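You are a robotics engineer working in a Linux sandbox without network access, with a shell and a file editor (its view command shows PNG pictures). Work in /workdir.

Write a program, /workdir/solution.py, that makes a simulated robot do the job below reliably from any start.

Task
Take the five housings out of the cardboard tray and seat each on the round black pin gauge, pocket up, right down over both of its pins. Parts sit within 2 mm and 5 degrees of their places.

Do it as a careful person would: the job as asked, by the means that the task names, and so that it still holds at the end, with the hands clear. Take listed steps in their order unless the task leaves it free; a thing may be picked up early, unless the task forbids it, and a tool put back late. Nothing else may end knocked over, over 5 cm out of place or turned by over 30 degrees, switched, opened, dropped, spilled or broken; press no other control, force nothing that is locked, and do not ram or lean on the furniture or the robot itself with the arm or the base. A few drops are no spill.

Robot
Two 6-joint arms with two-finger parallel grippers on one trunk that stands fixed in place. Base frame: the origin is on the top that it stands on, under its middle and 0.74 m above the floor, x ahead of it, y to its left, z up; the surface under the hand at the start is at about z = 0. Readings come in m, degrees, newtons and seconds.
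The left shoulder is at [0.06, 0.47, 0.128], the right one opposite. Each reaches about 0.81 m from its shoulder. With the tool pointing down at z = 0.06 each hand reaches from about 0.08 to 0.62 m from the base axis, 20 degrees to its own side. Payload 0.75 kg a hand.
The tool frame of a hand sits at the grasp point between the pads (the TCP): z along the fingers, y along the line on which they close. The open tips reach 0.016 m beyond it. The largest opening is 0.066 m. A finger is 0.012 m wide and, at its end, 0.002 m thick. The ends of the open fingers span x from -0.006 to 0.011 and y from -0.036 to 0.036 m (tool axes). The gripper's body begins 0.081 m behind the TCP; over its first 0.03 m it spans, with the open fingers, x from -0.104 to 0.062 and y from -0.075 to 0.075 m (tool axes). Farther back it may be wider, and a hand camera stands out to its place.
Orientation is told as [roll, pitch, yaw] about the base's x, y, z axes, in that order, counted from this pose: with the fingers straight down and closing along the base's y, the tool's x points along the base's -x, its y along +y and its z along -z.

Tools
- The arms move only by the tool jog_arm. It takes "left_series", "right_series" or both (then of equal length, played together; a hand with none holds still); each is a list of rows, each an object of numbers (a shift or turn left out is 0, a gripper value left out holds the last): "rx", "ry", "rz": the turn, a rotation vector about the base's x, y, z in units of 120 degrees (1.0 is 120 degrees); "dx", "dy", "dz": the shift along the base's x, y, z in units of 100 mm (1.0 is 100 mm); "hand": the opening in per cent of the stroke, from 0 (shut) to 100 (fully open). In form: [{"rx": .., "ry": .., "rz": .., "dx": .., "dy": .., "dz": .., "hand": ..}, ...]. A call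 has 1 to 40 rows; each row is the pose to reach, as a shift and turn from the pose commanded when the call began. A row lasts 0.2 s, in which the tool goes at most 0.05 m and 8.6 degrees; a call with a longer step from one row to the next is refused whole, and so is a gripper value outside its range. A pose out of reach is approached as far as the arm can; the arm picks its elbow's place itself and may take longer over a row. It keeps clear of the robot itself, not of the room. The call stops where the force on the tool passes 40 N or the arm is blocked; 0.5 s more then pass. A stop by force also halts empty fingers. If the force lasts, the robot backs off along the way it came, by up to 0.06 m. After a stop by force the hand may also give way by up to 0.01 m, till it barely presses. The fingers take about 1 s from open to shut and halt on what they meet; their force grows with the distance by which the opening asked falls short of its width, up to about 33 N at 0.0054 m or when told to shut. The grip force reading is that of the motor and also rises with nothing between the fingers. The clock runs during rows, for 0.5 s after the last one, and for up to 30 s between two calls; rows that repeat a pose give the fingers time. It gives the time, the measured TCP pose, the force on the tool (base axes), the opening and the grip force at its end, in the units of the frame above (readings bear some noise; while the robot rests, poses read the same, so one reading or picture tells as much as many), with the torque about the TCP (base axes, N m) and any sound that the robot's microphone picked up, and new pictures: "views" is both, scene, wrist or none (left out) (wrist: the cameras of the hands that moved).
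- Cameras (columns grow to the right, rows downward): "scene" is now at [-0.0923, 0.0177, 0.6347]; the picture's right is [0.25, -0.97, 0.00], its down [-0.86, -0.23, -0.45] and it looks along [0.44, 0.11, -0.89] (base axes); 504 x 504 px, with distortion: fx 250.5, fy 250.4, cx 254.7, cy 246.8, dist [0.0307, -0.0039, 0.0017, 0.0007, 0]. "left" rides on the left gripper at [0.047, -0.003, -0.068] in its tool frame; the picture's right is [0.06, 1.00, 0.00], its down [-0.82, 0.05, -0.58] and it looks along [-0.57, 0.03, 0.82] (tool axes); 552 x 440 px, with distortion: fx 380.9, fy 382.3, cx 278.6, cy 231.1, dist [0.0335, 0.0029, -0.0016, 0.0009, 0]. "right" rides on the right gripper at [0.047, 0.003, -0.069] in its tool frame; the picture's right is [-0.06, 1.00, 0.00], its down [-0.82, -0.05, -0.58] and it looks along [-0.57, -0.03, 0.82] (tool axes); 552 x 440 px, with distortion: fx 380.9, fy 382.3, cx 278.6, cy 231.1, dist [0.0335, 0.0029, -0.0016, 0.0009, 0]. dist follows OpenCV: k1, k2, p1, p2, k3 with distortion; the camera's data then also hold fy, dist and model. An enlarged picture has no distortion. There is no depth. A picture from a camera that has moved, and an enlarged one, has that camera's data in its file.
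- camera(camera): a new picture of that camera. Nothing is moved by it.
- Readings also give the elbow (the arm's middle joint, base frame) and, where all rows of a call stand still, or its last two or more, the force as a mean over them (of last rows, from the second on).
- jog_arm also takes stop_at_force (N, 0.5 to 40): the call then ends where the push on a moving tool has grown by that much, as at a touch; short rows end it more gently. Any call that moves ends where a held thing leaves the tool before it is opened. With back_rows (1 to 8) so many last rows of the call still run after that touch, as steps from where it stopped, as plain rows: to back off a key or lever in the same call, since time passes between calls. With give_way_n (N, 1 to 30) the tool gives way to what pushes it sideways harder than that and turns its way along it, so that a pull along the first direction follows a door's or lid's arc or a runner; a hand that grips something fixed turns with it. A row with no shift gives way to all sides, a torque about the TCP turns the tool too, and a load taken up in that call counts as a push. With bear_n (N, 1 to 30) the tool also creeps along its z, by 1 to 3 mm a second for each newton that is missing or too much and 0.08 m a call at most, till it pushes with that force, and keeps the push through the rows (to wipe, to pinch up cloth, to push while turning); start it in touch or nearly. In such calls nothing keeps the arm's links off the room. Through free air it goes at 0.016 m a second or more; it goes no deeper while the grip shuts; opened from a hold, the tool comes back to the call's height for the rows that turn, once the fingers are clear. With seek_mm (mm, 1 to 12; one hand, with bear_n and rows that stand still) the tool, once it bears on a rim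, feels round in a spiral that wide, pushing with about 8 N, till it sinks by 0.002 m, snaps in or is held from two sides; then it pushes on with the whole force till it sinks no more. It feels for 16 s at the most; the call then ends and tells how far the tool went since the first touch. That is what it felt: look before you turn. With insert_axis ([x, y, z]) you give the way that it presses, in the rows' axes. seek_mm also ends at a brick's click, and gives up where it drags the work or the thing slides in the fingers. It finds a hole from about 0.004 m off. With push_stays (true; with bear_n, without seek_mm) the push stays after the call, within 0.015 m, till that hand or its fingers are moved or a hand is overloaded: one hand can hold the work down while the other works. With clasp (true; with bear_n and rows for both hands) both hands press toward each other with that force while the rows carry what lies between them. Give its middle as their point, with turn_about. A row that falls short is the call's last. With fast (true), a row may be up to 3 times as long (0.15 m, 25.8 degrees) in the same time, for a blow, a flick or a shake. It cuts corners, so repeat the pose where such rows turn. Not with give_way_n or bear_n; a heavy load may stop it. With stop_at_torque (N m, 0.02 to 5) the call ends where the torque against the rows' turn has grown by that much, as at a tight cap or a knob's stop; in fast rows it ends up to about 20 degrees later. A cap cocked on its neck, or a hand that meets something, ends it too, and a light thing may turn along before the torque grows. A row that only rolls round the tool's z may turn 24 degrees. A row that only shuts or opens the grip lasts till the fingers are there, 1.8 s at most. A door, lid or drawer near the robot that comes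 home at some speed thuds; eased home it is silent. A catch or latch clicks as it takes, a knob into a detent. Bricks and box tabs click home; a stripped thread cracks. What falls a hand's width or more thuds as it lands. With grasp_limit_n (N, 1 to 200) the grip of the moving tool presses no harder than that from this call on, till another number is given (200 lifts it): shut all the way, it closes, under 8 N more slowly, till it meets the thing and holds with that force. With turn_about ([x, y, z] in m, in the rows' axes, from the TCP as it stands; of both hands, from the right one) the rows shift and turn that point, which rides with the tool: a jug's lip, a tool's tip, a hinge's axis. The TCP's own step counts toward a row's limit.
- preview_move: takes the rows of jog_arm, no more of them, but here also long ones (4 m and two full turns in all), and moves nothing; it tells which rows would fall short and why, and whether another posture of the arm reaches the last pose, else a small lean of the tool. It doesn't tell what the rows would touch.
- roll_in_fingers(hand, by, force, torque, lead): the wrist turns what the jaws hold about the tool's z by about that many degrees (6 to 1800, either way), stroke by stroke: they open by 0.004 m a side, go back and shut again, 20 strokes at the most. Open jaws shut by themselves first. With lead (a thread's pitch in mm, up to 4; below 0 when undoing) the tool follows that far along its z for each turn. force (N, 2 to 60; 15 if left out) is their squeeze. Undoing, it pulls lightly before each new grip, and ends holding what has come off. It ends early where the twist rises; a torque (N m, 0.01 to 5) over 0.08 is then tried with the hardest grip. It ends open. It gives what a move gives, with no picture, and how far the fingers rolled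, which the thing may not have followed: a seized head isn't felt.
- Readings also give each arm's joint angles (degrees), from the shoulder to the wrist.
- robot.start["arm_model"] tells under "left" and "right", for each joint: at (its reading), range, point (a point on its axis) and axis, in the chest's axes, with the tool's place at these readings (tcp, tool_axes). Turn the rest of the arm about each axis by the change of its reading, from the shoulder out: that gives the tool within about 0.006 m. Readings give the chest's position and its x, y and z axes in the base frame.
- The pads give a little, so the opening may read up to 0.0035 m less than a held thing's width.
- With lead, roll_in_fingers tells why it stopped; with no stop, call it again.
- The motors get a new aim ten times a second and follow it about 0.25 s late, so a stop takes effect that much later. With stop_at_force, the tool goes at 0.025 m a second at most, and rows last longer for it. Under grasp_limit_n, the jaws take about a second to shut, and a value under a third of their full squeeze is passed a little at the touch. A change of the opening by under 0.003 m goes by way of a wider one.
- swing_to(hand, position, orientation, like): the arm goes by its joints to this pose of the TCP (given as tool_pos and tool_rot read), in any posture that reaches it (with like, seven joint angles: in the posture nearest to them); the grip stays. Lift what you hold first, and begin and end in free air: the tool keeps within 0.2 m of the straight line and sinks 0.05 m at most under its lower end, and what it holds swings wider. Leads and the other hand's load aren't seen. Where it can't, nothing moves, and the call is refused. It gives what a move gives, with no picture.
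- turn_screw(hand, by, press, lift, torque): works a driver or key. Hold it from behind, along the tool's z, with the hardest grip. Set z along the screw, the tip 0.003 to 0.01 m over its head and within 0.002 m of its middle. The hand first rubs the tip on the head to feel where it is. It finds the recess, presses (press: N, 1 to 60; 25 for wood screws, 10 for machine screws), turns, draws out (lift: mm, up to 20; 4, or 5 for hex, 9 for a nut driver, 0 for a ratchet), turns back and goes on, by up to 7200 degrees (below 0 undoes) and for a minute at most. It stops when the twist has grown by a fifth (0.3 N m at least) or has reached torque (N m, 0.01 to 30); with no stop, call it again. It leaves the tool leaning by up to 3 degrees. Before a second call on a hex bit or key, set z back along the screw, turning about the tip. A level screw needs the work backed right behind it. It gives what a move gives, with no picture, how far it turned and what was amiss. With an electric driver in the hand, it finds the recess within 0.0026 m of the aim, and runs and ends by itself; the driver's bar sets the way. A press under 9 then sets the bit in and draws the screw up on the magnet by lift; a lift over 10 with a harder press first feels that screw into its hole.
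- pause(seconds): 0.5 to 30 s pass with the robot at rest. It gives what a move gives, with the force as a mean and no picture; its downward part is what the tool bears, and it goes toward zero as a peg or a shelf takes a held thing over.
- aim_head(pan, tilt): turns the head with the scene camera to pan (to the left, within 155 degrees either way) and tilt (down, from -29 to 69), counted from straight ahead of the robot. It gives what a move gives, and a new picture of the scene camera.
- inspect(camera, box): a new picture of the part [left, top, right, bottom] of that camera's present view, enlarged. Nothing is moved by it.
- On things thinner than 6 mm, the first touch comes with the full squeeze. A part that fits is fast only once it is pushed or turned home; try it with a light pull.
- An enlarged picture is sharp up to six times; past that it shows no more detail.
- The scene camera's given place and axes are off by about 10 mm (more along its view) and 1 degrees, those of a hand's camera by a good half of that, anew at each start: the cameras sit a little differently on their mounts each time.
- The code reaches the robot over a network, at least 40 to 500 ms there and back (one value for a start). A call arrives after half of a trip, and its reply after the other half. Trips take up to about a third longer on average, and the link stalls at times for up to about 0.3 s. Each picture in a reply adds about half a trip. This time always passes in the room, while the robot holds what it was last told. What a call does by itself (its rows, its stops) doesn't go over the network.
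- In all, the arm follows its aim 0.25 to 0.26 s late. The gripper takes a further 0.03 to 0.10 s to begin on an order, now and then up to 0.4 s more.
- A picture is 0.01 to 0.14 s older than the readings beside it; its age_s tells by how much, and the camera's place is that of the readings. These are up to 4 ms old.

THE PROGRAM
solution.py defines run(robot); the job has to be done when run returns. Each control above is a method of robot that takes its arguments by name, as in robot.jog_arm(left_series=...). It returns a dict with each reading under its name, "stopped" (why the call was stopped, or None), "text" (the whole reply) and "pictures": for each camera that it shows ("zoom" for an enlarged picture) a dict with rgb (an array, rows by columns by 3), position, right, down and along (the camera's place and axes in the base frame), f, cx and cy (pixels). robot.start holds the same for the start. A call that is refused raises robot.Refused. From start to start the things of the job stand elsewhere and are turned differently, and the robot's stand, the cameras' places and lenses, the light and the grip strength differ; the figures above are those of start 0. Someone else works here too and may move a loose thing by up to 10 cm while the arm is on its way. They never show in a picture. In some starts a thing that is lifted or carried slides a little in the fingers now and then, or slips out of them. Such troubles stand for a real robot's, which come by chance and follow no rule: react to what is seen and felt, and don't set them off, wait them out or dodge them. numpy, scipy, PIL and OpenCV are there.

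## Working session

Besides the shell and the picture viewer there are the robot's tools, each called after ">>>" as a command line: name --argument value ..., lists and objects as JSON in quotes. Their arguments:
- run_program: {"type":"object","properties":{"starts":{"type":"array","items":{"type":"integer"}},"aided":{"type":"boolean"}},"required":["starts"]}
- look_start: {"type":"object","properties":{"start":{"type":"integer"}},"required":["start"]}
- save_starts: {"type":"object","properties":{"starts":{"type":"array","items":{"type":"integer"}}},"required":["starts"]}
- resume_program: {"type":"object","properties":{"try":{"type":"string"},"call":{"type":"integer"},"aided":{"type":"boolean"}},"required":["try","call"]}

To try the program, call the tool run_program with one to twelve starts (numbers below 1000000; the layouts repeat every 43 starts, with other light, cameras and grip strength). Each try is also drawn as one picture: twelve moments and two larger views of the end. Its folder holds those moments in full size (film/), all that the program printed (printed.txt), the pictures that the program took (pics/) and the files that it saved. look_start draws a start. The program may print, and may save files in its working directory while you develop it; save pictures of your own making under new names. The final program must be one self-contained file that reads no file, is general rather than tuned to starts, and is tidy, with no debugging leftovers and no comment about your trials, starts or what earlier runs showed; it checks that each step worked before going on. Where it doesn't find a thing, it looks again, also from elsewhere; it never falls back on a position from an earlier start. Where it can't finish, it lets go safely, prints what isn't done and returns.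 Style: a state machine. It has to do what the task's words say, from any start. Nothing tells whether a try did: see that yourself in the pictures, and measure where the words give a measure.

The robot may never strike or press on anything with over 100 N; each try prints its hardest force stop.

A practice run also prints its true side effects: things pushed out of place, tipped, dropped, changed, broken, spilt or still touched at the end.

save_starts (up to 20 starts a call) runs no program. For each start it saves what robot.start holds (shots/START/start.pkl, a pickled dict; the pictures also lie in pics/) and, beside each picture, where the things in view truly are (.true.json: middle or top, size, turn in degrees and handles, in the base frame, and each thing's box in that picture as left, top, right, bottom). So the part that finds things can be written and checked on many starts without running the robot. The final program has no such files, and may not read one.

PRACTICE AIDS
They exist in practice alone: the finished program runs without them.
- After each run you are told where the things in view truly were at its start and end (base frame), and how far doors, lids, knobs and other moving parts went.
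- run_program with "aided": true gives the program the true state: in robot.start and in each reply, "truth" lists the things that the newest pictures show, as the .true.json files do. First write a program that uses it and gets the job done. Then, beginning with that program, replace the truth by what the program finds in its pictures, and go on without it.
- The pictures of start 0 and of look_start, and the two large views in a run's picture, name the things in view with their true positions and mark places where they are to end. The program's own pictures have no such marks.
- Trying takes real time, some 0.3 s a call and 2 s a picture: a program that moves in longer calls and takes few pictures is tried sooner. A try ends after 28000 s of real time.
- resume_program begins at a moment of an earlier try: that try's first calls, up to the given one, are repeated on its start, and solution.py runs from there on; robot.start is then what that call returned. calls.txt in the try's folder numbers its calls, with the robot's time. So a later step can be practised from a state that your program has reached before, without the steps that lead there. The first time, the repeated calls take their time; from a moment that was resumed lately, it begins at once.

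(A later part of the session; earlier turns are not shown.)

```bash
cd /workdir && cat src/c_arm.py src/d_bench.py
```

```text
# ---------------------------------------------------------------- arms

class Trouble(Exception):
    """A step did not work."""


JOINTS = [0, 1, 3, 4, 5, 6]
TOOL_IN_GRIP = frame(-TIP_IN_TOOL)


class Chain:
    """An arm's kinematics, from its joint angles to the grip frame."""

    def __init__(self, start, side):
        model = start["arm_model"][side]
        chest = frame_from_axes(start["chest axes"], start["chest position"])
        self.home = np.radians(model["at"])[JOINTS]
        self.pivots = place(chest, model["point"])[JOINTS]
        self.axes = np.array(model["axis"])[JOINTS] @ chest[:3, :3].T
        self.axes /= np.linalg.norm(self.axes, axis=1, keepdims=True)
        self.home_pose = chest @ frame_from_axes(model["tool_axes"], model["tcp"]) @ frame(TIP_IN_TOOL)
        self.shoulder = self.pivots[1]
        self.wrist = place(inverse(self.home_pose), self.pivots[4])
        self.upper, self.fore = (np.linalg.norm(self.pivots[a] - self.pivots[b]) for a, b in ((1, 2), (2, 4)))
        self.limit = abs(self.shoulder[1]) + 0.1   # how far to its own side the upper arm may swing

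    def forward(self, joints):
        """The grip's pose and its Jacobian."""
        pose, axes, pivots = np.eye(4), [], []
        for axis, pivot, angle in zip(self.axes, self.pivots, joints - self.home):
            axes.append(pose[:3, :3] @ axis)
            pivots.append(place(pose, pivot))
            link = frame(turn=axis * angle)
            link[:3, 3] = pivot - link[:3, :3] @ pivot
            pose = pose @ link
        pose = pose @ self.home_pose
        return pose, np.hstack([np.cross(axes, pose[:3, 3] - pivots), axes]).T

    def pose(self, joints):
        return self.forward(joints)[0]

    def bearing(self, point):
        return np.arctan2(point[1] - self.shoulder[1], point[0] - self.shoulder[0])

    def reach(self, goal):
        """The way from the shoulder to the wrist, and the upper arm's slope, at this pose."""
        way = place(goal, self.wrist) - self.shoulder
        direct = np.linalg.norm(way)
        bend = np.arccos(min((self.upper ** 2 + direct ** 2 - self.fore ** 2) / (2 * self.upper * direct), 1))
        return way, np.arcsin(way[2] / direct) + bend

    def wrist_angles(self, goal):
        """The forearm's twist, the wrist's bend and the hand's roll at this pose."""
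        way, slope = self.reach(goal)
        x, y = unit(way[:2])
        along, side = unit(way - self.upper * np.array([x * np.cos(slope), y * np.cos(slope), np.sin(slope)])), (-y, x, 0)
        return Rotation.from_matrix(np.array([np.cross(side, along), side, along]) @ goal[:3, :3]).as_euler("ZYZ")

    def elbow_room(self, goal):
        """How far the back of the upper arm stays inside its limit at this pose."""
        way, slope = self.reach(goal)
        x, y = unit(way[:2])
        back = 0.08 - self.upper * np.cos(slope)
        return self.limit - abs(self.shoulder[1]) + back * y * np.sign(self.shoulder[1]) - 0.03 * abs(x)

    def unfolded(self, goal, room=0.0):
        """The pose, moved away from the shoulder as far as it takes to leave the elbow this room."""
        bearing = self.bearing(place(goal, self.wrist))
        options = (moved(goal, (out * np.cos(bearing), out * np.sin(bearing), 0)) for out in np.arange(0, 0.15, 0.002))
        return next((option for option in options if self.elbow_room(option) >= room), goal)

    def reserve(self, goal):
        """Length to spare before the arm is stretched or folded, or the wrist bent or rolled, too far."""
        way, (twist, bend, roll) = self.reach(goal)[0], self.wrist_angles(goal)
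        return min(self.upper + self.fore - 0.02 - np.linalg.norm(way), np.hypot(*way[:2]) - 0.11, self.elbow_room(goal),
                   0.2 * min(60 * DEG - abs(twist), bend - 30 * DEG, 122 * DEG - bend), 0.1 * (162 * DEG - abs(roll)))

    def solve(self, goal, joints=None):
        """The joint angles, near the given ones or else with the elbow up, that reach the goal."""
        if joints is None:
            sense, (twist, bend, roll) = np.sign(self.axes[0, 2]), self.wrist_angles(goal)
            joints = np.array([sense * self.bearing(place(goal, self.wrist)), 0.2, 1.4, sense * twist, bend, sense * roll])
        for _ in range(40):
            pose, jacobian = self.forward(joints)
            error = difference(goal, pose)
            if np.abs(error).max() < 1e-6:
                return joints
            step = np.linalg.solve(jacobian.T @ jacobian + 1e-6 * np.eye(6), jacobian.T @ error)
            joints = joints + step * min(1.0, 0.4 / np.abs(step).max())
        raise Trouble("a pose is out of reach")


class Arm:
    """One arm with its gripper and hand camera.

    Friction leaves each joint behind its aim, so the aim leads by a learnt amount: a sag, plus
    a drag in the way of travel. The readings also differ from the true pose; that bias, in the
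    joints and as a shift, is corrected whenever the hand camera sees a thing whose pose is known.
    """

    BIAS_SPREAD = np.r_[np.radians([1, 1, 1, 3, 3, 3]), 0.015, 0.015, 0.005]
    SCATTER = 0.09 * DEG
    WEIGHTS = np.array([1, 1, 0.5, 0.04, 0.04, 0.04])

    def __init__(self, robot, side):
        self.robot, self.side = robot, side
        self.chain = Chain(robot.start, side)
        self.sag = np.radians([0, -1.0, -0.4, 0, 0.05, 0])
        self.drag = np.radians([0.15, 0.92, 0.42, 0.15, 0.2, 0.17])
        self.bias = np.zeros(9)
        self.aim = None
        self.read(robot.start)
        self.lens = inverse(self.pose) @ camera_pose(robot.start["pictures"][side])
        self.calibrated = False

    @property
    def pose(self):
        """Where the grip is believed to be."""
        return moved(self.chain.pose(self.joints + self.bias[:6]), self.bias[6:])

    def joints_for(self, goal, near=None):
        seed = None if near is None else near + self.bias[:6]
        return self.chain.solve(moved(goal, -self.bias[6:]), seed) - self.bias[:6]

    def read(self, reply):
        joints = np.radians(reply[f"{self.side}_joint angles"])[JOINTS]
        pose, jacobian = self.chain.forward(joints)
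        tool = (pose @ TOOL_IN_GRIP)[:3, 3]
        slopes = jacobian[:3] + np.cross(jacobian[3:].T, tool - pose[:3, 3]).T
        gap = np.array(reply[f"{self.side}_tool_pos"]) - tool
        self.joints = joints + slopes.T @ np.linalg.solve(slopes @ slopes.T + 0.01 * np.eye(3), gap)
        self.opening = reply[f"{self.side}_gripper_width"]
        if reply["stopped"]:
            self.aim = None
            raise Trouble(f"the {self.side} arm stopped: {reply['stopped']}")

    def swing(self, joints):
        """Go by the joints, after which the aim is known exactly."""
        tool = self.chain.pose(joints) @ TOOL_IN_GRIP
        angles = Rotation.from_matrix((tool @ POINTING_DOWN)[:3, :3]).as_euler("xyz", degrees=True)
        like = np.degrees(np.insert(joints, 2, 0))
        self.aim = None
        self.read(self.robot.swing_to(hand=self.side, position=tool[:3, 3].tolist(), orientation=angles.tolist(), like=like.tolist()))
        self.aim = joints

    def play(self, aims):
        """Send aims for the joints as rows."""
        steps = []
        for before, after in zip([self.aim] + aims, aims):
            change = difference(self.chain.pose(after), self.chain.pose(before))
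            count = int(max(np.linalg.norm(change[:3]) / 0.04, np.linalg.norm(change[3:]) / (7.5 * DEG))) + 1
            steps += list(np.linspace(before, after, count + 1)[1:])
        for first in range(0, len(steps), 40):
            origin, rows = self.chain.pose(self.aim) @ TOOL_IN_GRIP, []
            for aim in steps[first:first + 40]:
                change = difference(self.chain.pose(aim) @ TOOL_IN_GRIP, origin) / np.repeat([0.1, 120 * DEG], 3)
                rows.append(dict(zip(("dx", "dy", "dz", "rx", "ry", "rz"), change.tolist())))
            reply = self.robot.jog_arm(**{f"{self.side}_series": rows})
            self.aim = aim
            self.read(reply)

    def follow(self, path, learn):
        """Lead the joints along a path of readings, then leave them without a pull."""
        path = np.vstack([self.joints, path])
        ways = np.clip(np.diff(path, axis=0) / (0.02 * DEG), -1, 1)
        aims = list(path + self.sag + np.vstack([ways[0], ways]) * self.drag)
        self.play(aims + [aims[-1]] * 3 + [path[-1] + self.sag])
        if learn:
            lag = np.clip(path[-1] - self.joints, -0.5 * DEG, 0.5 * DEG) * np.abs(ways[-1])
            self.sag += 0.2 * lag
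            self.drag = np.maximum(self.drag + 0.15 * lag * ways[-1], 0.05 * DEG)

    def glide(self, goal, stride=0.02, learn=True):
        """Go in a straight line, bent away from the shoulder where the elbow needs room."""
        start, first, last = self.pose, self.joints, self.joints_for(goal)
        room = min(0.005, self.chain.elbow_room(start), self.chain.elbow_room(goal)) - 0.001
        count = int(max(np.linalg.norm(goal[:3, 3] - start[:3, 3]) / stride, np.abs(last - first).max() / (5 * DEG))) + 1
        path = []
        for share in np.arange(1, count + 1) / count:
            joints = first + share * (last - first)
            pose = self.chain.pose(joints + self.bias[:6])
            pose[:3, 3] = start[:3, 3] + share * (goal[:3, 3] - start[:3, 3])
            path.append(self.joints_for(self.chain.unfolded(pose, room), joints))
        self.follow(path, learn)

    def nudge(self, goal, learn=True):
        """A short, fine move. Each joint that moves adds its scatter, so only useful ones do."""
        slopes = self.chain.forward(self.joints + self.bias[:6])[1] * self.WEIGHTS[:, None]
        error = difference(goal, self.pose) * self.WEIGHTS
        options = []
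        for used in grid(*[(0, 1)] * 6):
            step = np.linalg.pinv(slopes * used) @ error * used
            options.append((np.sum((slopes @ step - error) ** 2) + np.sum((slopes * used * self.SCATTER) ** 2), step))
        step = min(options, key=lambda option: option[0])[1]
        if step.any():
            count = int(np.linalg.norm(slopes @ step) / 0.003) + 1
            self.follow([self.joints + step * (k + 1) / count for k in range(count)], learn)
        return step.any()

    def off(self, goal):
        """How far the grip is from a pose, with height and turns weighed as level lengths."""
        return np.abs(difference(goal, self.pose) * self.WEIGHTS).max()

    def settle(self, goal, tolerance):
        """Go to a nearby pose, to within this tolerance if the joints allow."""
        if self.off(goal) > 0.005:
            self.glide(goal, 0.008)
        for _ in range(3):
            if self.off(goal) < tolerance or not self.nudge(goal):
                break

    def relax(self):
        """Stop pushing on whatever the hand has met."""
        self.play([self.joints + self.sag] * 2)

    def regain(self):
        """After a stop the aim is not known: get up into free air, and take a new one there."""
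        if self.aim is None:
            lift = np.clip(0.09 - self.pose[2, 3], 0.01, 0.05)
            rows = [{"dz": float(height / 0.1)} for height in np.linspace(0, lift, 7)[1:]]
            self.read(self.robot.jog_arm(**{f"{self.side}_series": rows}))
            self.swing(self.joints + self.sag)

    def set_opening(self, opening):
        rows = [{"hand": float(np.clip(100 * opening / STROKE, 0, 100))}] * 3
        self.read(self.robot.jog_arm(**{f"{self.side}_series": rows}))

    def look(self):
        """A picture of the hand camera, without the fingers."""
        picture = self.robot.camera(camera=self.side)["pictures"][self.side]
        view = View(picture, self.pose @ self.lens)
        for side in (-1, 1):
            view.hide(place(self.pose, finger_corners(self.opening, side)))
        return view

    def calibrate(self):
        """Learn how the camera sits, from the fingers in its picture."""
        picture = self.robot.camera(camera=self.side)["pictures"][self.side]
        grip, quality = find_fingers(View(picture, self.lens), np.eye(4), self.opening)
        if quality < 0.6:
            raise Trouble(f"the {self.side} camera does not show the fingers")
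        self.lens, self.calibrated = inverse(grip) @ self.lens, True

    def correct(self, seen, actual):
        """Take in that a thing just seen at one pose is actually at another."""
        goal = actual @ inverse(seen) @ self.pose
        for _ in range(4):
            jacobian = self.chain.forward(self.joints + self.bias[:6])[1]
            slopes = np.hstack([jacobian, np.eye(6, 3)]) * self.BIAS_SPREAD
            self.bias += self.BIAS_SPREAD * (np.linalg.pinv(slopes) @ difference(goal, self.pose))


# ---------------------------------------------------------------- the bench

TABLE_LOW, TABLE_HIGH = np.array([-0.05, -0.7]), np.array([0.75, 0.7])


class Head:
    """The head camera. Its mounting is corrected so that the gauge's plate lies level at its height."""

    def __init__(self, robot):
        self.robot = robot
        self.aims = itertools.cycle([(0, 62), (20, 58), (-20, 58), (0, 52)])
        self.mounting = np.eye(4)
        self.told = self.wide = None

    def turn(self):
        """Face the bench, each time from another direction."""
        pan, tilt = next(self.aims)
        self.robot.aim_head(pan=pan, tilt=tilt)

    def overview(self):
        picture = self.robot.camera(camera="scene")["pictures"]["scene"]
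        self.told = camera_pose(picture)
        self.wide = View(picture, self.told @ self.mounting)
        return self.wide

    def enlarge(self, centre, half):
        """An enlarged picture of the square about a place on the bench."""
        pixels = self.wide.project(grid([-half, half], [-half, half], [0, 0.03]) + (centre[0], centre[1], 0))
        low = np.clip(pixels.min(0), 0, self.wide.size - 30)
        high = np.clip(pixels.max(0), low + 30, self.wide.size)
        picture = self.robot.inspect(camera="scene", box=[int(value) for value in (*low, *high)])["pictures"]["zoom"]
        return View(picture, self.wide.pose @ inverse(self.told) @ camera_pose(picture))

    def level_by(self, gauge):
        """Correct the camera by a sighting of the gauge, and give the gauge's corrected pose."""
        change = levelling(gauge, self.wide.eye, PLATE_HEIGHT)
        self.wide.pose = change @ self.wide.pose
        self.mounting = inverse(self.told) @ self.wide.pose
        return change @ gauge


def levelling(pose, pivot, height):
    """The turn about a pivot, and the lift, that make a pose level at this height."""
    axis = np.cross(pose[:3, 2], (0, 0, 1))
    turn = axis * tilt_of(pose) / max(np.linalg.norm(axis), 1e-9)
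    change = frame(pivot, turn) @ frame(-pivot)
    return raised(change, height - (change @ pose)[2, 3])


def box_distance(points, half):
    """Signed level distance of points from a box about the origin."""
    beyond = np.abs(points[..., :2]) - half
    return np.linalg.norm(np.maximum(beyond, 0), axis=-1) + np.minimum(beyond.max(-1), 0)


class Bench:
    """What is known of the things on the bench."""

    MAP_STEP = 0.005

    def __init__(self, shoulders):
        self.gauge = self.tray = self.clutter = None
        self.loose = []
        self.placed = {}
        self.failed_grasps = []
        self.posts = [((0, 0), 0.03, 1.0), ((0, 0), 0.045, 0.03)]
        self.posts += [(shoulder[:2], radius, top) for shoulder in shoulders for radius, top in ((0.08, 0.2), (0.115, 0.04))]

    def station(self, number):
        return self.gauge @ station(number)

    def free_stations(self):
        return [number for number in range(COUNT) if number not in self.placed]

    def housings(self):
        return self.loose + list(self.placed.values())

    def forget(self, housing):
        self.loose = [pose for pose in self.loose if pose is not housing]

    def unknown(self, view, sightings):
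        """The sightings that are not in line with a known housing."""
        def apart(seen, pose):
            first, second = place(seen, MIDDLE) - view.eye, place(pose, MIDDLE) - view.eye
            return np.linalg.norm(np.cross(unit(first), second)) > 0.03

        return [seen for seen in sightings if all(apart(seen.pose, pose) for pose in self.housings())]

    def given_up(self, pose):
        """Whether taking a housing at this place has failed so often that there may be none."""
        return sum(spacing(pose, tried) < 0.02 for _, tried in self.failed_grasps) > 3

    def on_gauge(self, point):
        return np.linalg.norm(point[:2] - self.gauge[:2, 3]) < PLATE_RADIUS

    def in_tray(self, point):
        return box_distance(place(inverse(self.tray), point), TRAY_OUTER) < 0

    def floor_at(self, point):
        return TRAY_FLOOR * self.in_tray(point) + PLATE_HEIGHT * self.on_gauge(point)

    def hide_walls(self, view):
        """Leave out what the tray's walls may cover of a housing."""
        for axis, sign in grid([0, 1], [-1, 1]):
            spans = [(-half, half) for half in TRAY_OUTER]
            spans[axis] = (sign * TRAY_INNER[axis], sign * TRAY_OUTER[axis])
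            view.hide(place(self.tray, grid(*spans, [TRAY_FLOOR + HOUSING_HEIGHT, TRAY_HEIGHT])), 2)

    def sort_by_colour(self, view):
        """The places of a plan of the bench, those that have its colour, and those that have another."""
        points, image, seen = view.plan(TABLE_LOW, TABLE_HIGH, 0, self.MAP_STEP)
        tint = np.diff(np.log(image + 5), axis=2)
        beyond = np.linalg.norm(points[..., :2] - self.gauge[:2, 3], axis=2) - PLATE_RADIUS
        usual = np.median(tint[seen & (beyond > 0.005) & (beyond < 0.06)], 0)
        alike = np.linalg.norm(tint - usual, axis=2) < 0.55 * np.linalg.norm(usual)
        seen &= points[..., 0] > 0.06
        return points, ndimage.binary_opening(seen & alike, iterations=2), ndimage.binary_opening(seen & ~alike, iterations=2)

    def edge(self, view, side):
        """How far the bench shows to the left (side 1) or to the right (side -1); a wall may stand beyond."""
        points, bare, _ = self.sort_by_colour(view)
        return np.max(points[bare][:, 1] * side, initial=0.52)

    def map_clutter(self, view):
        """Map the distance to whatever differs from the bench's colour and is not a known thing."""
        view.hide(place(self.tray, grid(*np.outer(TRAY_OUTER + 0.006, (-1, 1)), [0, TRAY_HEIGHT])), 2)
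        view.hide(place(self.gauge, np.vstack([arc("", (0, 0, z), PLATE_RADIUS + 0.005, 24)[1] for z in (-PLATE_HEIGHT, 0.005)])), 2)
        for pose in self.housings():
            hide_housing(view, pose)
        foreign = self.sort_by_colour(view)[2]
        self.clutter = (ndimage.distance_transform_edt(~foreign) - ndimage.distance_transform_edt(foreign)) * self.MAP_STEP

    def obstacles(self, points, centre, ignore):
        """Level distances of points from each thing, with its top, on centre's side of the tray's walls."""
        in_tray = place(inverse(self.tray), points)
        walls = -box_distance(in_tray, TRAY_INNER) if self.in_tray(centre) else box_distance(in_tray, TRAY_OUTER)
        if self.on_gauge(centre):
            posts = self.posts + [(pin[:2], 0.005, pin[2]) for pin in place(self.gauge, np.vstack(GAUGE_MARKS[:2]))]
        else:
            posts = self.posts + [(self.gauge[:2, 3], PLATE_RADIUS, PLATE_HEIGHT)]
        for pose in self.housings():
            if pose is not ignore:
                posts += [(place(pose, MIDDLE + (offset, 0, 0))[:2], radius, place(pose, hull)[:, 2].max())
                          for offset, radius, hull in ((0, BODY_RADIUS, BODY_HULL), (EAR_OFFSET, EAR_RADIUS, EAR_HULL))]
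        distances = [np.linalg.norm(points[:, :2] - middle, axis=1) - radius for middle, radius, _ in posts]
        return np.array([walls] + distances), np.array([TRAY_HEIGHT] + [top for _, _, top in posts])

    def clearance(self, points, centre, ignore=None):
        """How far each point stays from all things as it comes down from above."""
        distances, tops = self.obstacles(points, centre, ignore)
        above = points[:, 2] - tops[:, None]
        gaps = np.where(above > 0, np.hypot(np.maximum(distances, 0), above), distances)
        cells = ((points[:, :2] - TABLE_LOW) / self.MAP_STEP).T
        clutter = ndimage.map_coordinates(self.clutter, cells, order=1, mode="nearest")
        return np.minimum(gaps.min(0), clutter + 0.2 * points[:, 2])

    def highest_between(self, start, end):
        """The top of what a carried housing passes on its way."""
        way = np.linspace(start[:3, 3], end[:3, 3], 60)
        in_tray = place(inverse(self.tray), way)
        over_wall = (box_distance(in_tray, TRAY_OUTER) < 0.07) & (box_distance(in_tray, TRAY_INNER) > -0.07)
        return TRAY_HEIGHT if over_wall.any() else PLATE_HEIGHT + HOUSING_HEIGHT
```

```bash
cd /workdir && cat src/e_plan.py
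```

```text
# ---------------------------------------------------------------- planning

def gripper_points(opening):
    """Points on the fingers and on the gripper's body, in the grip frame."""
    fingers = [(x, side * y, -up) for up in (0, 0.007, 0.014, 0.022, 0.032, 0.044, 0.052, 0.065) for side in (-1, 1)
               for x in (-0.005 - 0.36 * up, 0, 0.005 + 0.22 * up) for y in (opening / 2, opening / 2 + 0.002 + 0.43 * up)]
    body = np.vstack([grid([-0.045, 0, 0.035], [-0.075, 0.075], [-0.097, -0.112, -0.13]),
                      grid([-0.108, 0.058], [-0.035, 0, 0.035], [-0.1, -0.112, -0.125, -0.14, -0.17]),
                      grid([0.052], [-0.02, 0.02], [-0.084]), grid([-0.045, 0.045], [-0.045, 0.045], [-0.25])])
    return np.array(fingers), body


class Grasp:
    """A way to hold a housing: across its diameter, or pinched by its rim.

    Against the housing's axis, the hand leans about the line on which it closes. It lays the
    housing down with no more than a given slant; the rest of the lean is left as the housing's
    tilt, from which it falls flat if that is under 60 degrees, and else may stand on its edge.
    """

    def __init__(self, angle, lean, pinch_side=0, slant=20 * DEG):
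        self.angle, self.lean, self.pinch = angle, lean, bool(pinch_side)
        self.opening = 0.014 if pinch_side else 0.061
        leaning = POINTING_DOWN @ frame(turn=(0, lean, 0))
        if pinch_side:
            rim = level_frame((0.0235, 0, 0.006 + 0.005 * abs(np.sin(lean))), pinch_side * np.pi / 2)
            self.grip = level_frame((0, 0, 0), angle) @ rim @ leaning
        else:
            self.grip = level_frame(MIDDLE, angle) @ leaning @ frame((0, 0, 0.004))
        self.fingers, self.body = gripper_points(self.opening)
        laid = frame(MIDDLE, (np.clip(lean, -slant, slant) - lean) * self.grip[:3, 1]) @ frame(-MIDDLE)
        self.laid = raised(laid, -lowest(laid))
        self.promise = np.interp(tilt_of(laid) / DEG, [0, 55, 75, 100, 115, 180], [1, 0.6, 0.2, 0.15, 0.01, 0.005]) / (1 + unrest(laid) / 0.02)

    def spares_ear(self):
        """Whether the fingers stay clear of the housing's own ear."""
        x, y, z = place(inverse(self.grip), np.linspace(EAR_HULL, EAR_HULL * (1, 1, 0), 6)).T
        return np.max([z, x - 0.005 + 0.22 * z, 0.36 * z - 0.005 - x, BODY_RADIUS - np.abs(y)], 0).min() > 0.0025

    def holds_at(self, opening):
        """Whether the fingers' opening fits this hold."""
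        return 0.0002 < opening < 0.008 if self.pinch else 0.044 < opening < 0.054

    def merit(self, bench, arm, housing, ignore):
        """How much room this hold leaves around a housing at this pose; below zero it is unfit."""
        grip, floor = housing @ self.grip, lowest(housing)
        slant, fingers, body = tilt_of(grip @ POINTING_DOWN), place(grip, self.fingers), place(grip, self.body)
        failed = any(np.array_equal(grasp.grip, self.grip) and spacing(pose, housing) < 0.01 for grasp, pose in bench.failed_grasps)
        if failed or slant > 52 * DEG or fingers[:, 2].min() < floor + 0.001 or body[:, 2].min() < floor + 0.025:
            return -1.0
        reserve = min(map(arm.chain.reserve, (grip, raised(grip, 0.085), grip @ frame((0, 0, -0.085)))))
        if reserve < 0:
            return -1.0
        gaps = bench.clearance(np.vstack([fingers, body]), place(housing, MIDDLE), ignore)
        room = min(gaps[:len(fingers)].min() - 0.003, 0.4 * (gaps[len(fingers):].min() - 0.005))
        if room < 0:
            return room
        ease = (1 - 0.3 * self.pinch - 0.05 * abs(arm.chain.wrist_angles(grip)[2])) * (1 - slant / (70 * DEG))
        return min(room, 0.012) * ease * (0.7 + 10 * min(reserve, 0.03))


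LEANS = np.radians([0, -15, 15])
SEATING_GRASPS = [Grasp(angle * DEG, 0) for angle in (0, -10, 10, -20, 20)]
CARRYING_GRASPS = ([Grasp((angle + half) * DEG, lean) for angle in range(-45, 46, 15) for half in (0, 180) for lean in LEANS]
                   + [Grasp(angle * DEG, lean, side) for angle in (45, 60, 75, 90, 102, 113, 187, 194, 288, 300, 313)
                      for side in (-1, 1) for lean in LEANS])
TURNING_GRASPS = list(filter(Grasp.spares_ear, (Grasp(angle * DEG, lean * DEG, 0, slant * DEG) for angle, lean, slant
                                                in grid(range(0, 360, 10), span(180, 15), (20, 35, 50)) if slant < abs(lean) + 21)))


@dataclass
class Move:
    """One carry of a housing: to a station of the gauge, or else to a spot."""
    arm: Arm
    housing: np.ndarray
    grasp: Grasp
    goal: np.ndarray
    station: int = None
    tries: int = 0


def plan_seating(bench, arm, housing):
    """The move that takes a housing straight to a free station, if there is one."""
    options = []
    for grasp in SEATING_GRASPS:
        taking = grasp.merit(bench, arm, housing, housing)
        for number in bench.free_stations() if taking > 0.002 else ():
            giving = grasp.merit(bench, arm, bench.station(number), housing)
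            if giving > 0:
                options.append((taking * (1 - abs(grasp.angle)) + 0.1 * giving, Move(arm, housing, grasp, bench.station(number), number)))
    return max(options, key=lambda option: option[0])[1] if options else None


def free_spots(bench, arms, housing):
    """Places within reach of these arms, roomiest first."""
    spots = grid(np.arange(0.08, 0.5, 0.01), np.arange(-0.4, 0.4, 0.01), [0])
    stretch = np.max([np.linalg.norm(spots[:, :2] - arm.chain.shoulder[:2], axis=1) for arm in arms], 0)
    inside = bench.in_tray(spots)
    room = np.zeros(len(spots))
    for side in (inside, ~inside):
        if side.any():
            room[side] = bench.clearance(spots[side], spots[side][0], housing)
    score = np.minimum(room, 0.085) - 0.3 * np.maximum(stretch - 0.5, 0) - 0.02 * np.linalg.norm(spots - bench.gauge[:3, 3], axis=1)
    chosen = []
    for k in np.argsort(-score):
        if stretch[k] < 0.55 and room[k] > 0.055 and all(np.linalg.norm(spots[k] - other) > 0.04 for other in chosen):
            chosen.append(spots[k])
    return [(x, y, bench.floor_at((x, y, 0))) for x, y, _ in chosen[:10]]


def choose_spot(bench, arm, grasp, taker, spots, housing):
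    """The pose at one of these spots at which the arm can leave a housing for the taker, if there is one."""
    options = []
    for rank, spot in enumerate(spots):
        for yaw in np.arange(0, 360, 15) * DEG:
            flat = level_frame(spot, yaw)
            merit = 1.5 * grasp.merit(bench, arm, flat @ grasp.laid, housing)
            if merit > 0.002 and abs(grasp.lean) < 20 * DEG:
                merit = min(merit, *(hold.merit(bench, taker, flat, housing) for hold in SEATING_GRASPS[-2:]))
            if merit > 0.002:
                options.append((merit * (1 - 0.03 * rank), flat @ grasp.laid))
    return max(options, key=lambda option: option[0])[1] if options else None


def plan_relay(bench, arm, taker, housing):
    """The move, if there is one, that lays a housing down for the taker, or turns it toward pocket up."""
    grasps = TURNING_GRASPS if toppled(housing) else CARRYING_GRASPS
    merits = [grasp.merit(bench, arm, housing, housing) * grasp.promise for grasp in grasps]
    spots = free_spots(bench, (arm, taker), housing)
    for k in np.argsort(merits)[::-1][:100 if toppled(housing) else 5]:
        goal = choose_spot(bench, arm, grasps[k], taker, spots, housing) if merits[k] > 0 else None
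        if goal is not None:
            return Move(arm, housing, grasps[k], goal)
    return None
```

```bash
cd /workdir && cat src/f_job.py
```

```text
# ---------------------------------------------------------------- the job

TRAVEL_HEIGHT = 0.11
TILES = grid([0.12, 0.36, 0.6], span(0.48, 0.24), [0])

FROM_THE_HEAD = leeway(0.006, 0.003, 1, 180)
AT_FIRST_SIGHT = leeway(0.004, 0.005, 5, 180)
WHEN_TOPPLED = leeway(0.018, 0.006, 5, 20)
AT_REST = leeway(0.005, 0.003, 1.5, 4)
IN_THE_FINGERS = leeway(0.006, 0.004, 4, 8)
AFTER_A_SLIDE = leeway(0.015, 0.008, 12, 24)
ON_ARRIVAL = leeway(0.012, 0.005, 2, 2)
OFF_COURSE = leeway(0.03, 0.01, 5, 5)


def misfit(pose, goal):
    """Level offset and height at the worse of the two holes, and tilt, of a housing against a pose."""
    relative = inverse(goal) @ pose
    holes = np.array([(0, 0, 0), (EAR_OFFSET, 0, 0)])
    offsets = place(relative, holes) - holes
    return np.linalg.norm(offsets[:, :2], axis=1).max(), offsets[:, 2].max(), tilt_of(relative)


def nearest_first(points, centre):
    return sorted(points, key=lambda point: np.linalg.norm(point[:2] - centre[:2]))


class Job:
    """The state machine. Each state is a method that returns the next state.

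    prepare > locate_gauge > meet_gauge > survey > choose > approach > take > carry, and then
    either set_down > survey, or line_up > lower > release > check > survey, until finish.
    seek and sweep look for a missing housing; recover and put_aside follow any trouble.
    """

    def __init__(self, robot):
        self.robot = robot
        self.arms = [Arm(robot, side) for side in ("left", "right")]
        self.head = Head(robot)
        self.bench = Bench([arm.chain.shoulder for arm in self.arms])
        self.seater = None      # the arm on the gauge's side
        self.gauge_bias = None  # that arm's bias when it last saw the gauge
        self.move = None        # the carry under way
        self.held = None        # the pose of the housing in the grip frame
        self.stray = None       # a loose housing that only a hand camera has measured
        self.left_at = None     # where a housing last left the fingers, unless it is seated
        self.accounted = 0      # how many housings were known when last counted
        self.patience = 60      # spent by every move begun, every trouble and every vain search

    def run(self):
        state = self.prepare
        while state:
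            try:
                state = state()
            except (Trouble, ValueError, self.robot.Refused) as trouble:
                print(f"{state.__name__}: {trouble}")
                self.patience -= 1
                state = self.recover if self.patience > -6 else None
        missing = COUNT - len(self.bench.placed)
        print(f"Not done: {missing} of the {COUNT} housings not seated." if missing else "All housings are seated.")

    # ---- moving

    def parking(self, arm):
        return level_frame(arm.chain.shoulder * (1, 0.94, 0) + (0.24, 0, 0.2), 0) @ POINTING_DOWN

    def rise(self, arm):
        if arm.pose[2, 3] < TRAVEL_HEIGHT - 0.015:
            arm.glide(arm.chain.unfolded(raised(arm.pose, TRAVEL_HEIGHT - arm.pose[2, 3])), 0.012)

    def park(self, but=None):
        for arm in self.arms:
            if arm is not but and spacing(arm.pose, self.parking(arm)) > 0.03:
                self.rise(arm)
                arm.glide(self.parking(arm))

    def go_to_look(self, arm, pose):
        self.park(but=arm)
        self.rise(arm)
        if arm.opening < STROKE - 0.002:
            arm.set_opening(STROKE)
        arm.glide(arm.chain.unfolded(pose))
        return arm.look()

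    def arms_near(self, point):
        return sorted(self.arms, key=lambda arm: np.linalg.norm(arm.chain.shoulder - point))

    def let_go(self):
        arm = self.move.arm
        arm.set_opening(self.move.grasp.opening)
        self.left_at, self.held = (arm.pose @ self.held)[:3, 3], None

    # ---- looking

    def search(self, centre, half=0.13):
        """The loose housings that the head camera shows about a place."""
        bench = self.bench
        view = self.head.enlarge(centre, half + 0.02)
        bench.hide_walls(view)
        found = find_housings(view, centre[:2] - half, centre[:2] + half, 0, [1], FROM_THE_HEAD)
        for seen in found:
            position, sight = seen.pose[:3, 3], seen.pose[:3, 3] - view.eye
            seen.pose = level_frame(position + sight * (bench.floor_at(position) - position[2]) / sight[2], yaw_of(seen.pose))
        return [seen for seen in found if not bench.on_gauge(seen.pose[:3, 3])]

    def search_toppled(self, view, centre, half, but=None):
        """The housings, lying any way, that a picture shows about a place besides the known ones."""
        bench = self.bench
        bench.hide_walls(view)
        for pose in bench.housings():
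            if pose is not but:
                hide_housing(view, pose)
        places = find_busy_places(view, centre[:2] - half, centre[:2] + half)[:3]
        found = (find_toppled(view, spot, bench.floor_at(spot)) for spot in places)
        return list(itertools.islice((seen for seen in found if seen.quality > CLEAR_FIT and not bench.given_up(seen.pose)), 1))

    def find_again(self, view, housing):
        """The pose at which a hand camera shows a housing that it has come to take."""
        centre = place(housing, MIDDLE)
        found = []
        if not toppled(housing):
            found = find_housings(view, centre[:2] - 0.06, centre[:2] + 0.06, housing[2, 3], np.arange(0.88, 1.13, 0.03), AT_FIRST_SIGHT, 8)
            found = [seen for seen in found if spacing(seen.pose, housing) < 0.03]
        if not found:
            found = self.search_toppled(view, centre, 0.04, housing)
        if toppled(housing):
            expected = measure_housing(view, housing, WHEN_TOPPLED)
            found = [seen for seen in found if seen.quality > expected.quality + 0.04] or distinct([expected])
        return found[0].pose if found and spacing(found[0].pose, housing) < 0.04 else None

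    def check_stations(self):
        """Strike off the seated housings that the head camera no longer shows."""
        bench = self.bench
        if bench.placed:
            view = self.head.enlarge(bench.gauge[:3, 3], 0.13)
            bench.placed = {number: pose for number, pose in bench.placed.items()
                            if measure_housing(view, pose, AT_REST).quality > 0.8 * GOOD_FIT}

    def sight_housing(self):
        """Measure the housing that the fingers are nearing."""
        move = self.move
        view = move.arm.look()
        self.bench.hide_walls(view)
        seen = measure_housing(view, move.housing, AT_REST)
        if seen.quality < GOOD_FIT or misfit(seen.pose, move.housing)[0] > 0.006:
            raise Trouble("the housing is no longer where it was")
        self.take_in(seen.pose)

    def take_in(self, seen):
        """Correct the arm by a surveyed housing; a stray one is itself corrected."""
        if self.move.housing is self.stray:
            self.stray[:] = seen
        else:
            self.move.arm.correct(seen, self.move.housing)

    def sight_held(self):
        """Measure how the housing sits in the fingers; gives the picture without it."""
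        arm = self.move.arm
        if not self.move.grasp.holds_at(arm.opening):
            raise Trouble("the fingers hold no housing")
        view = arm.look()
        seen = measure_housing(view, arm.pose @ self.held, IN_THE_FINGERS)
        if seen.quality < 0.72:
            seen = best_of(seen, measure_housing(view, arm.pose @ self.held, AFTER_A_SLIDE))
        if seen.quality < GOOD_FIT:
            raise Trouble("the housing does not show in the fingers")
        self.held = inverse(arm.pose) @ seen.pose
        hide_housing(view, seen.pose)
        return view

    def sight_gauge(self, view, arm):
        """Measure the gauge, and correct the arm by it."""
        gauge, stations = self.bench.gauge, self.bench.placed
        for pose in self.bench.loose:
            hide_housing(view, pose)
        seen = measure_gauge(view, gauge, stations, ON_ARRIVAL)
        if seen.quality < 0.65:
            by_pins = find_gauge(view, gauge, 0.036, 10 * DEG).pose
            seen = best_of(seen, measure_gauge(view, seen.pose, stations, OFF_COURSE), measure_gauge(view, by_pins, stations, ON_ARRIVAL))
        if seen.quality < GOOD_FIT:
            raise Trouble("the hand camera does not show the gauge")
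        arm.correct(seen.pose, gauge)
        self.gauge_bias = arm.bias.copy()

    def enter(self, pose):
        """Enter a housing that a hand camera has measured, as seated or as a stray; gives the next state."""
        bench = self.bench
        for number in bench.free_stations():
            offset, height, tilt = misfit(pose, bench.station(number))
            if offset < 0.0018 and height < 0.0018 and tilt < 3.5 * DEG:
                bench.placed[number], self.left_at = bench.station(number), None
                return self.survey
        self.stray = pose
        bench.loose.append(pose)
        return self.choose

    # ---- states

    def prepare(self):
        """Park the arms and learn how their cameras sit."""
        for arm in self.arms:
            if not arm.calibrated:
                arm.swing(arm.joints_for(moved(self.parking(arm), turn=(0, 0, self.patience % 3 * 40 * DEG))))
                arm.set_opening(0.05)
                arm.calibrate()
        return self.locate_gauge

    def locate_gauge(self):
        self.head.turn()
        for disc in find_discs(self.head.overview(), TABLE_LOW, TABLE_HIGH)[:4]:
            seen = find_gauge(self.head.enlarge(disc, 0.13), level_frame(disc, 0), 0.012, 36 * DEG)
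            if seen.quality > GOOD_FIT:
                pose = self.head.level_by(seen.pose)
                self.bench.gauge = level_frame(pose[:3, 3], yaw_of(pose))
                for arm in self.arms:
                    arm.chain.limit = self.bench.edge(self.head.wide, np.sign(arm.chain.shoulder[1])) + 0.033
                return self.meet_gauge
        raise Trouble("the gauge is not in view")

    def meet_gauge(self):
        """Show the gauge to the nearer arm, which will seat the housings."""
        centre = self.bench.gauge[:3, 3]
        arm = self.arms_near(centre)[0]
        above = level_frame(centre, arm.chain.bearing(centre)) @ frame((-0.06, 0, 0.11)) @ POINTING_DOWN
        self.sight_gauge(self.go_to_look(arm, above), arm)
        self.seater = arm
        return self.survey

    def survey(self):
        """With the arms out of the way, find the tray and the housings."""
        bench = self.bench
        self.move = self.stray = None
        self.park()
        wide = self.head.overview()
        self.check_stations()
        if len(bench.placed) == COUNT:
            return self.finish
        tray = find_tray(wide, TABLE_LOW, TABLE_HIGH)
        if tray is None or tray.quality < GOOD_FIT:
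            self.head.turn()
            raise Trouble("the tray is not in view")
        bench.tray = tray.pose
        likely = [] if self.left_at is None else [self.left_at]
        likely += [place(bench.tray, (0, y, 0)) for y in (-0.11, 0.11)]
        for pose in bench.loose:
            if np.abs(np.array(likely) - pose[:3, 3]).max(1).min() > 0.12:
                likely.append(pose[:3, 3])
        wanted = self.accounted if self.accounted > len(bench.placed) else COUNT
        found = []
        for centre in likely + nearest_first(TILES, bench.tray[:3, 3]):
            found = distinct(found + self.search(centre))
            if len(found) + len(bench.placed) >= wanted:
                break
        bench.loose = [seen.pose for seen in found[:COUNT - len(bench.placed)]]
        if not bench.loose or len(bench.housings()) < self.accounted:
            return self.seek
        self.accounted = len(bench.housings())
        return self.choose

    def seek(self):
        """Look with the head camera for a housing that does not lie flat on the bench."""
        bench = self.bench
        first = bench.tray[:3, 3] if self.left_at is None else self.left_at
        for centre in [first] + nearest_first(TILES, first)[:6]:
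            for seen in self.search_toppled(self.head.enlarge(centre, 0.15), centre, 0.13):
                bench.loose.append(seen.pose)
                self.accounted = len(bench.housings())
                self.stray = seen.pose if bench.on_gauge(seen.pose[:3, 3]) else None
                return self.choose
        return self.sweep

    def sweep(self):
        """Look with the hand cameras for a housing that the head camera does not show."""
        bench = self.bench
        bench.map_clutter(self.head.wide)
        first = bench.tray[:3, 3] if self.left_at is None else self.left_at * (1, 1, 0)
        for spot in [first] + nearest_first(grid(np.arange(0.12, 0.6, 0.14), span(0.5, 0.14), [0]), first):
            arm = self.arms_near(spot)[0]
            above = level_frame(spot, arm.chain.bearing(spot)) @ frame((-0.04, 0, 0.15)) @ POINTING_DOWN
            if arm.chain.reserve(above) < 0 or bench.clearance(place(above, gripper_points(STROKE)[1]), spot).min() < 0.02:
                continue
            view = self.go_to_look(arm, above)
            found = find_housings(view, spot[:2] - 0.1, spot[:2] + 0.1, 0, np.arange(0.94, 1.22, 0.03), AT_FIRST_SIGHT)
            for seen in bench.unknown(view, found) or bench.unknown(view, self.search_toppled(view, spot, 0.08)):
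                self.accounted = len(bench.housings()) + 1
                return self.enter(seen.pose)
        self.accounted = len(bench.housings())
        self.patience -= 15
        self.head.turn()
        raise Trouble("a housing is missing")

    def choose(self):
        """Plan the next carry: a fallen housing first, then one that can be seated at once, then the nearest."""
        bench, seater = self.bench, self.seater
        self.patience -= 1
        if self.patience <= 0:
            return self.finish
        bench.map_clutter(self.head.wide)
        options = [(housing, plan_seating(bench, seater, housing)) for housing in bench.loose]
        options.sort(key=lambda option: (option[0] is not self.stray, not toppled(option[0]), not option[1], spacing(option[0], bench.gauge)))
        for housing, move in options:
            for arm in self.arms_near(housing[:3, 3]):
                move = move or plan_relay(bench, arm, seater, housing)
            if move:
                self.move = move
                return self.approach
        bench.failed_grasps.clear()
        self.patience -= 5
        raise Trouble("no housing can be reached")

    def approach(self):
        """From above the housing, make sure that it lies as planned."""
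        move = self.move
        arm, housing = move.arm, move.housing
        view = self.go_to_look(arm, housing @ move.grasp.grip @ frame((0.012, 0, -0.1)))
        seen = self.find_again(view, housing)
        if seen is None:
            arm.bias[:] = 0
            raise Trouble("the housing is not where it was")
        relative = inverse(housing) @ seen
        tilted, turned, shifted = tilt_of(relative) > 12 * DEG, abs(yaw_of(relative)) > 8 * DEG, spacing(seen, housing) > 0.006
        if tilted or (housing is self.stray and (turned or shifted)):
            self.bench.forget(housing)
            return self.enter(seen)
        if turned:
            housing[:] = housing @ level_frame((0, 0, 0), yaw_of(relative))
            return self.choose
        bias = arm.bias.copy()
        self.take_in(seen)
        if not shifted:
            return self.take
        self.park()
        view = self.head.enlarge(housing[:3, 3], 0.07)
        self.bench.hide_walls(view)
        again = measure_housing(view, housing, FROM_THE_HEAD)
        if again.quality < GOOD_FIT or spacing(again.pose, housing) > 0.003:
            arm.bias = bias
            raise Trouble("the housing has been moved")
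        return self.choose

    def take(self):
        """Go down around the housing, looking on the way, and grip it."""
        move, bench = self.move, self.bench
        arm, grasp = move.arm, move.grasp
        arm.set_opening(grasp.opening)
        for distance, tolerance in ((0.06, 0.002), (0.022, 0.0006), (0, 0.0008)):
            arm.settle(move.housing @ grasp.grip @ frame((0, 0, -distance)), tolerance)
            self.sight_housing()
        grip = move.housing @ grasp.grip
        arm.settle(grip, 0.0008)
        if np.linalg.norm(arm.pose[:3, 3] - grip[:3, 3]) > 0.003:
            raise Trouble("the fingers do not get down around the housing")
        arm.set_opening(0)
        self.held = inverse(arm.pose) @ move.housing
        try:
            self.sight_held()
        except Trouble:
            self.let_go()
            raise
        bench.forget(move.housing)
        return self.carry

    def carry(self):
        move = self.move
        arm = move.arm
        height = max(self.bench.highest_between(move.housing, move.goal), lowest(move.housing)) + 0.025
        arm.glide(raised(arm.pose, height - lowest(move.housing)), 0.008)
        self.sight_held()
        if move.station is not None:
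            arm.bias = self.gauge_bias.copy()
        arm.glide(raised(move.goal, height - lowest(move.goal)) @ inverse(self.held))
        view = self.sight_held()
        if move.station is None:
            return self.set_down
        self.sight_gauge(view, arm)
        return self.line_up

    def set_down(self):
        """Lower the housing until the bench holds the hand back, and let go."""
        arm, goal = self.move.arm, self.move.goal @ inverse(self.held)
        arm.glide(raised(goal, 0.012), 0.012)
        for height in (0.002, -0.005, -0.012, -0.019):
            arm.glide(raised(goal, height), 0.004, learn=False)
            if arm.pose[2, 3] - goal[2, 3] - height > 0.003:
                break
        arm.relax()
        self.let_go()
        return self.survey

    def line_up(self):
        """Bring both holes over their pins."""
        move = self.move
        arm = move.arm
        move.tries += 1
        for height in (0.028,) + (0.016,) * 6:
            above = raised(move.goal, height)
            arm.settle(above @ inverse(self.held), 0.001 if height > 0.02 else 0.0002)
            self.sight_gauge(self.sight_held(), arm)
            offset, _, tilt = misfit(arm.pose @ self.held, above)
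            if height < 0.02 and offset < 0.0008 and tilt < 1.5 * DEG:
                return self.lower
        raise Trouble("the housing does not line up with the pins")

    def lower(self):
        """Go down over the pins; lift and line up anew if the housing is held back."""
        move = self.move
        arm = move.arm
        for height in (0.009, 0.004, -0.002):
            arm.nudge(raised(move.goal, height) @ inverse(self.held), learn=False)
            self.sight_gauge(self.sight_held(), arm)
            gap = misfit(arm.pose @ self.held, move.goal)[1]
            if gap < (0.001 if height > 0 else 0.003):
                return self.release
            if gap - height > 0.006:
                break
        if move.tries > 3:
            raise Trouble("the housing does not go down over the pins")
        arm.glide(raised(arm.pose, 0.028 - gap), 0.005)
        return self.line_up

    def release(self):
        arm = self.move.arm
        arm.relax()
        self.let_go()
        arm.glide(raised(arm.pose, 0.035), 0.006)
        return self.check

    def check(self):
        """Measure the released housing against the gauge."""
        arm = self.move.arm
        view = arm.look()
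        seen = measure_housing(view, self.move.goal, IN_THE_FINGERS)
        if seen.quality < GOOD_FIT:
            raise Trouble("the housing is not on its pins")
        from_grip = inverse(arm.pose) @ seen.pose
        hide_housing(view, seen.pose)
        self.sight_gauge(view, arm)
        return self.enter(arm.pose @ from_grip)

    def recover(self):
        """Get the hands free and clear, and go back to looking."""
        move = self.move
        if move and any(pose is move.housing for pose in self.bench.loose):
            self.bench.failed_grasps.append((move.grasp, move.housing))
        if self.held is not None:
            self.left_at = (move.arm.pose @ self.held)[:3, 3]
            if move.grasp.holds_at(move.arm.opening) and self.patience > -3:
                return self.put_aside
            self.let_go()
        for arm in self.arms:
            arm.regain()
        if self.patience <= 0:
            return self.finish
        return self.survey if self.seater else self.prepare

    def put_aside(self):
        """Take the held housing to a free spot, so that it can be gripped afresh."""
        move, bench = self.move, self.bench
        arm = move.arm
        arm.regain()
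        self.rise(arm)
        goal = choose_spot(bench, arm, move.grasp, self.seater, free_spots(bench, (arm, self.seater), None), None)
        move.goal = move.housing if goal is None else goal
        arm.glide(raised(move.goal, 0.09) @ inverse(self.held))
        return self.set_down

    def finish(self):
        self.park()


def run(robot):
    Job(robot).run()
```

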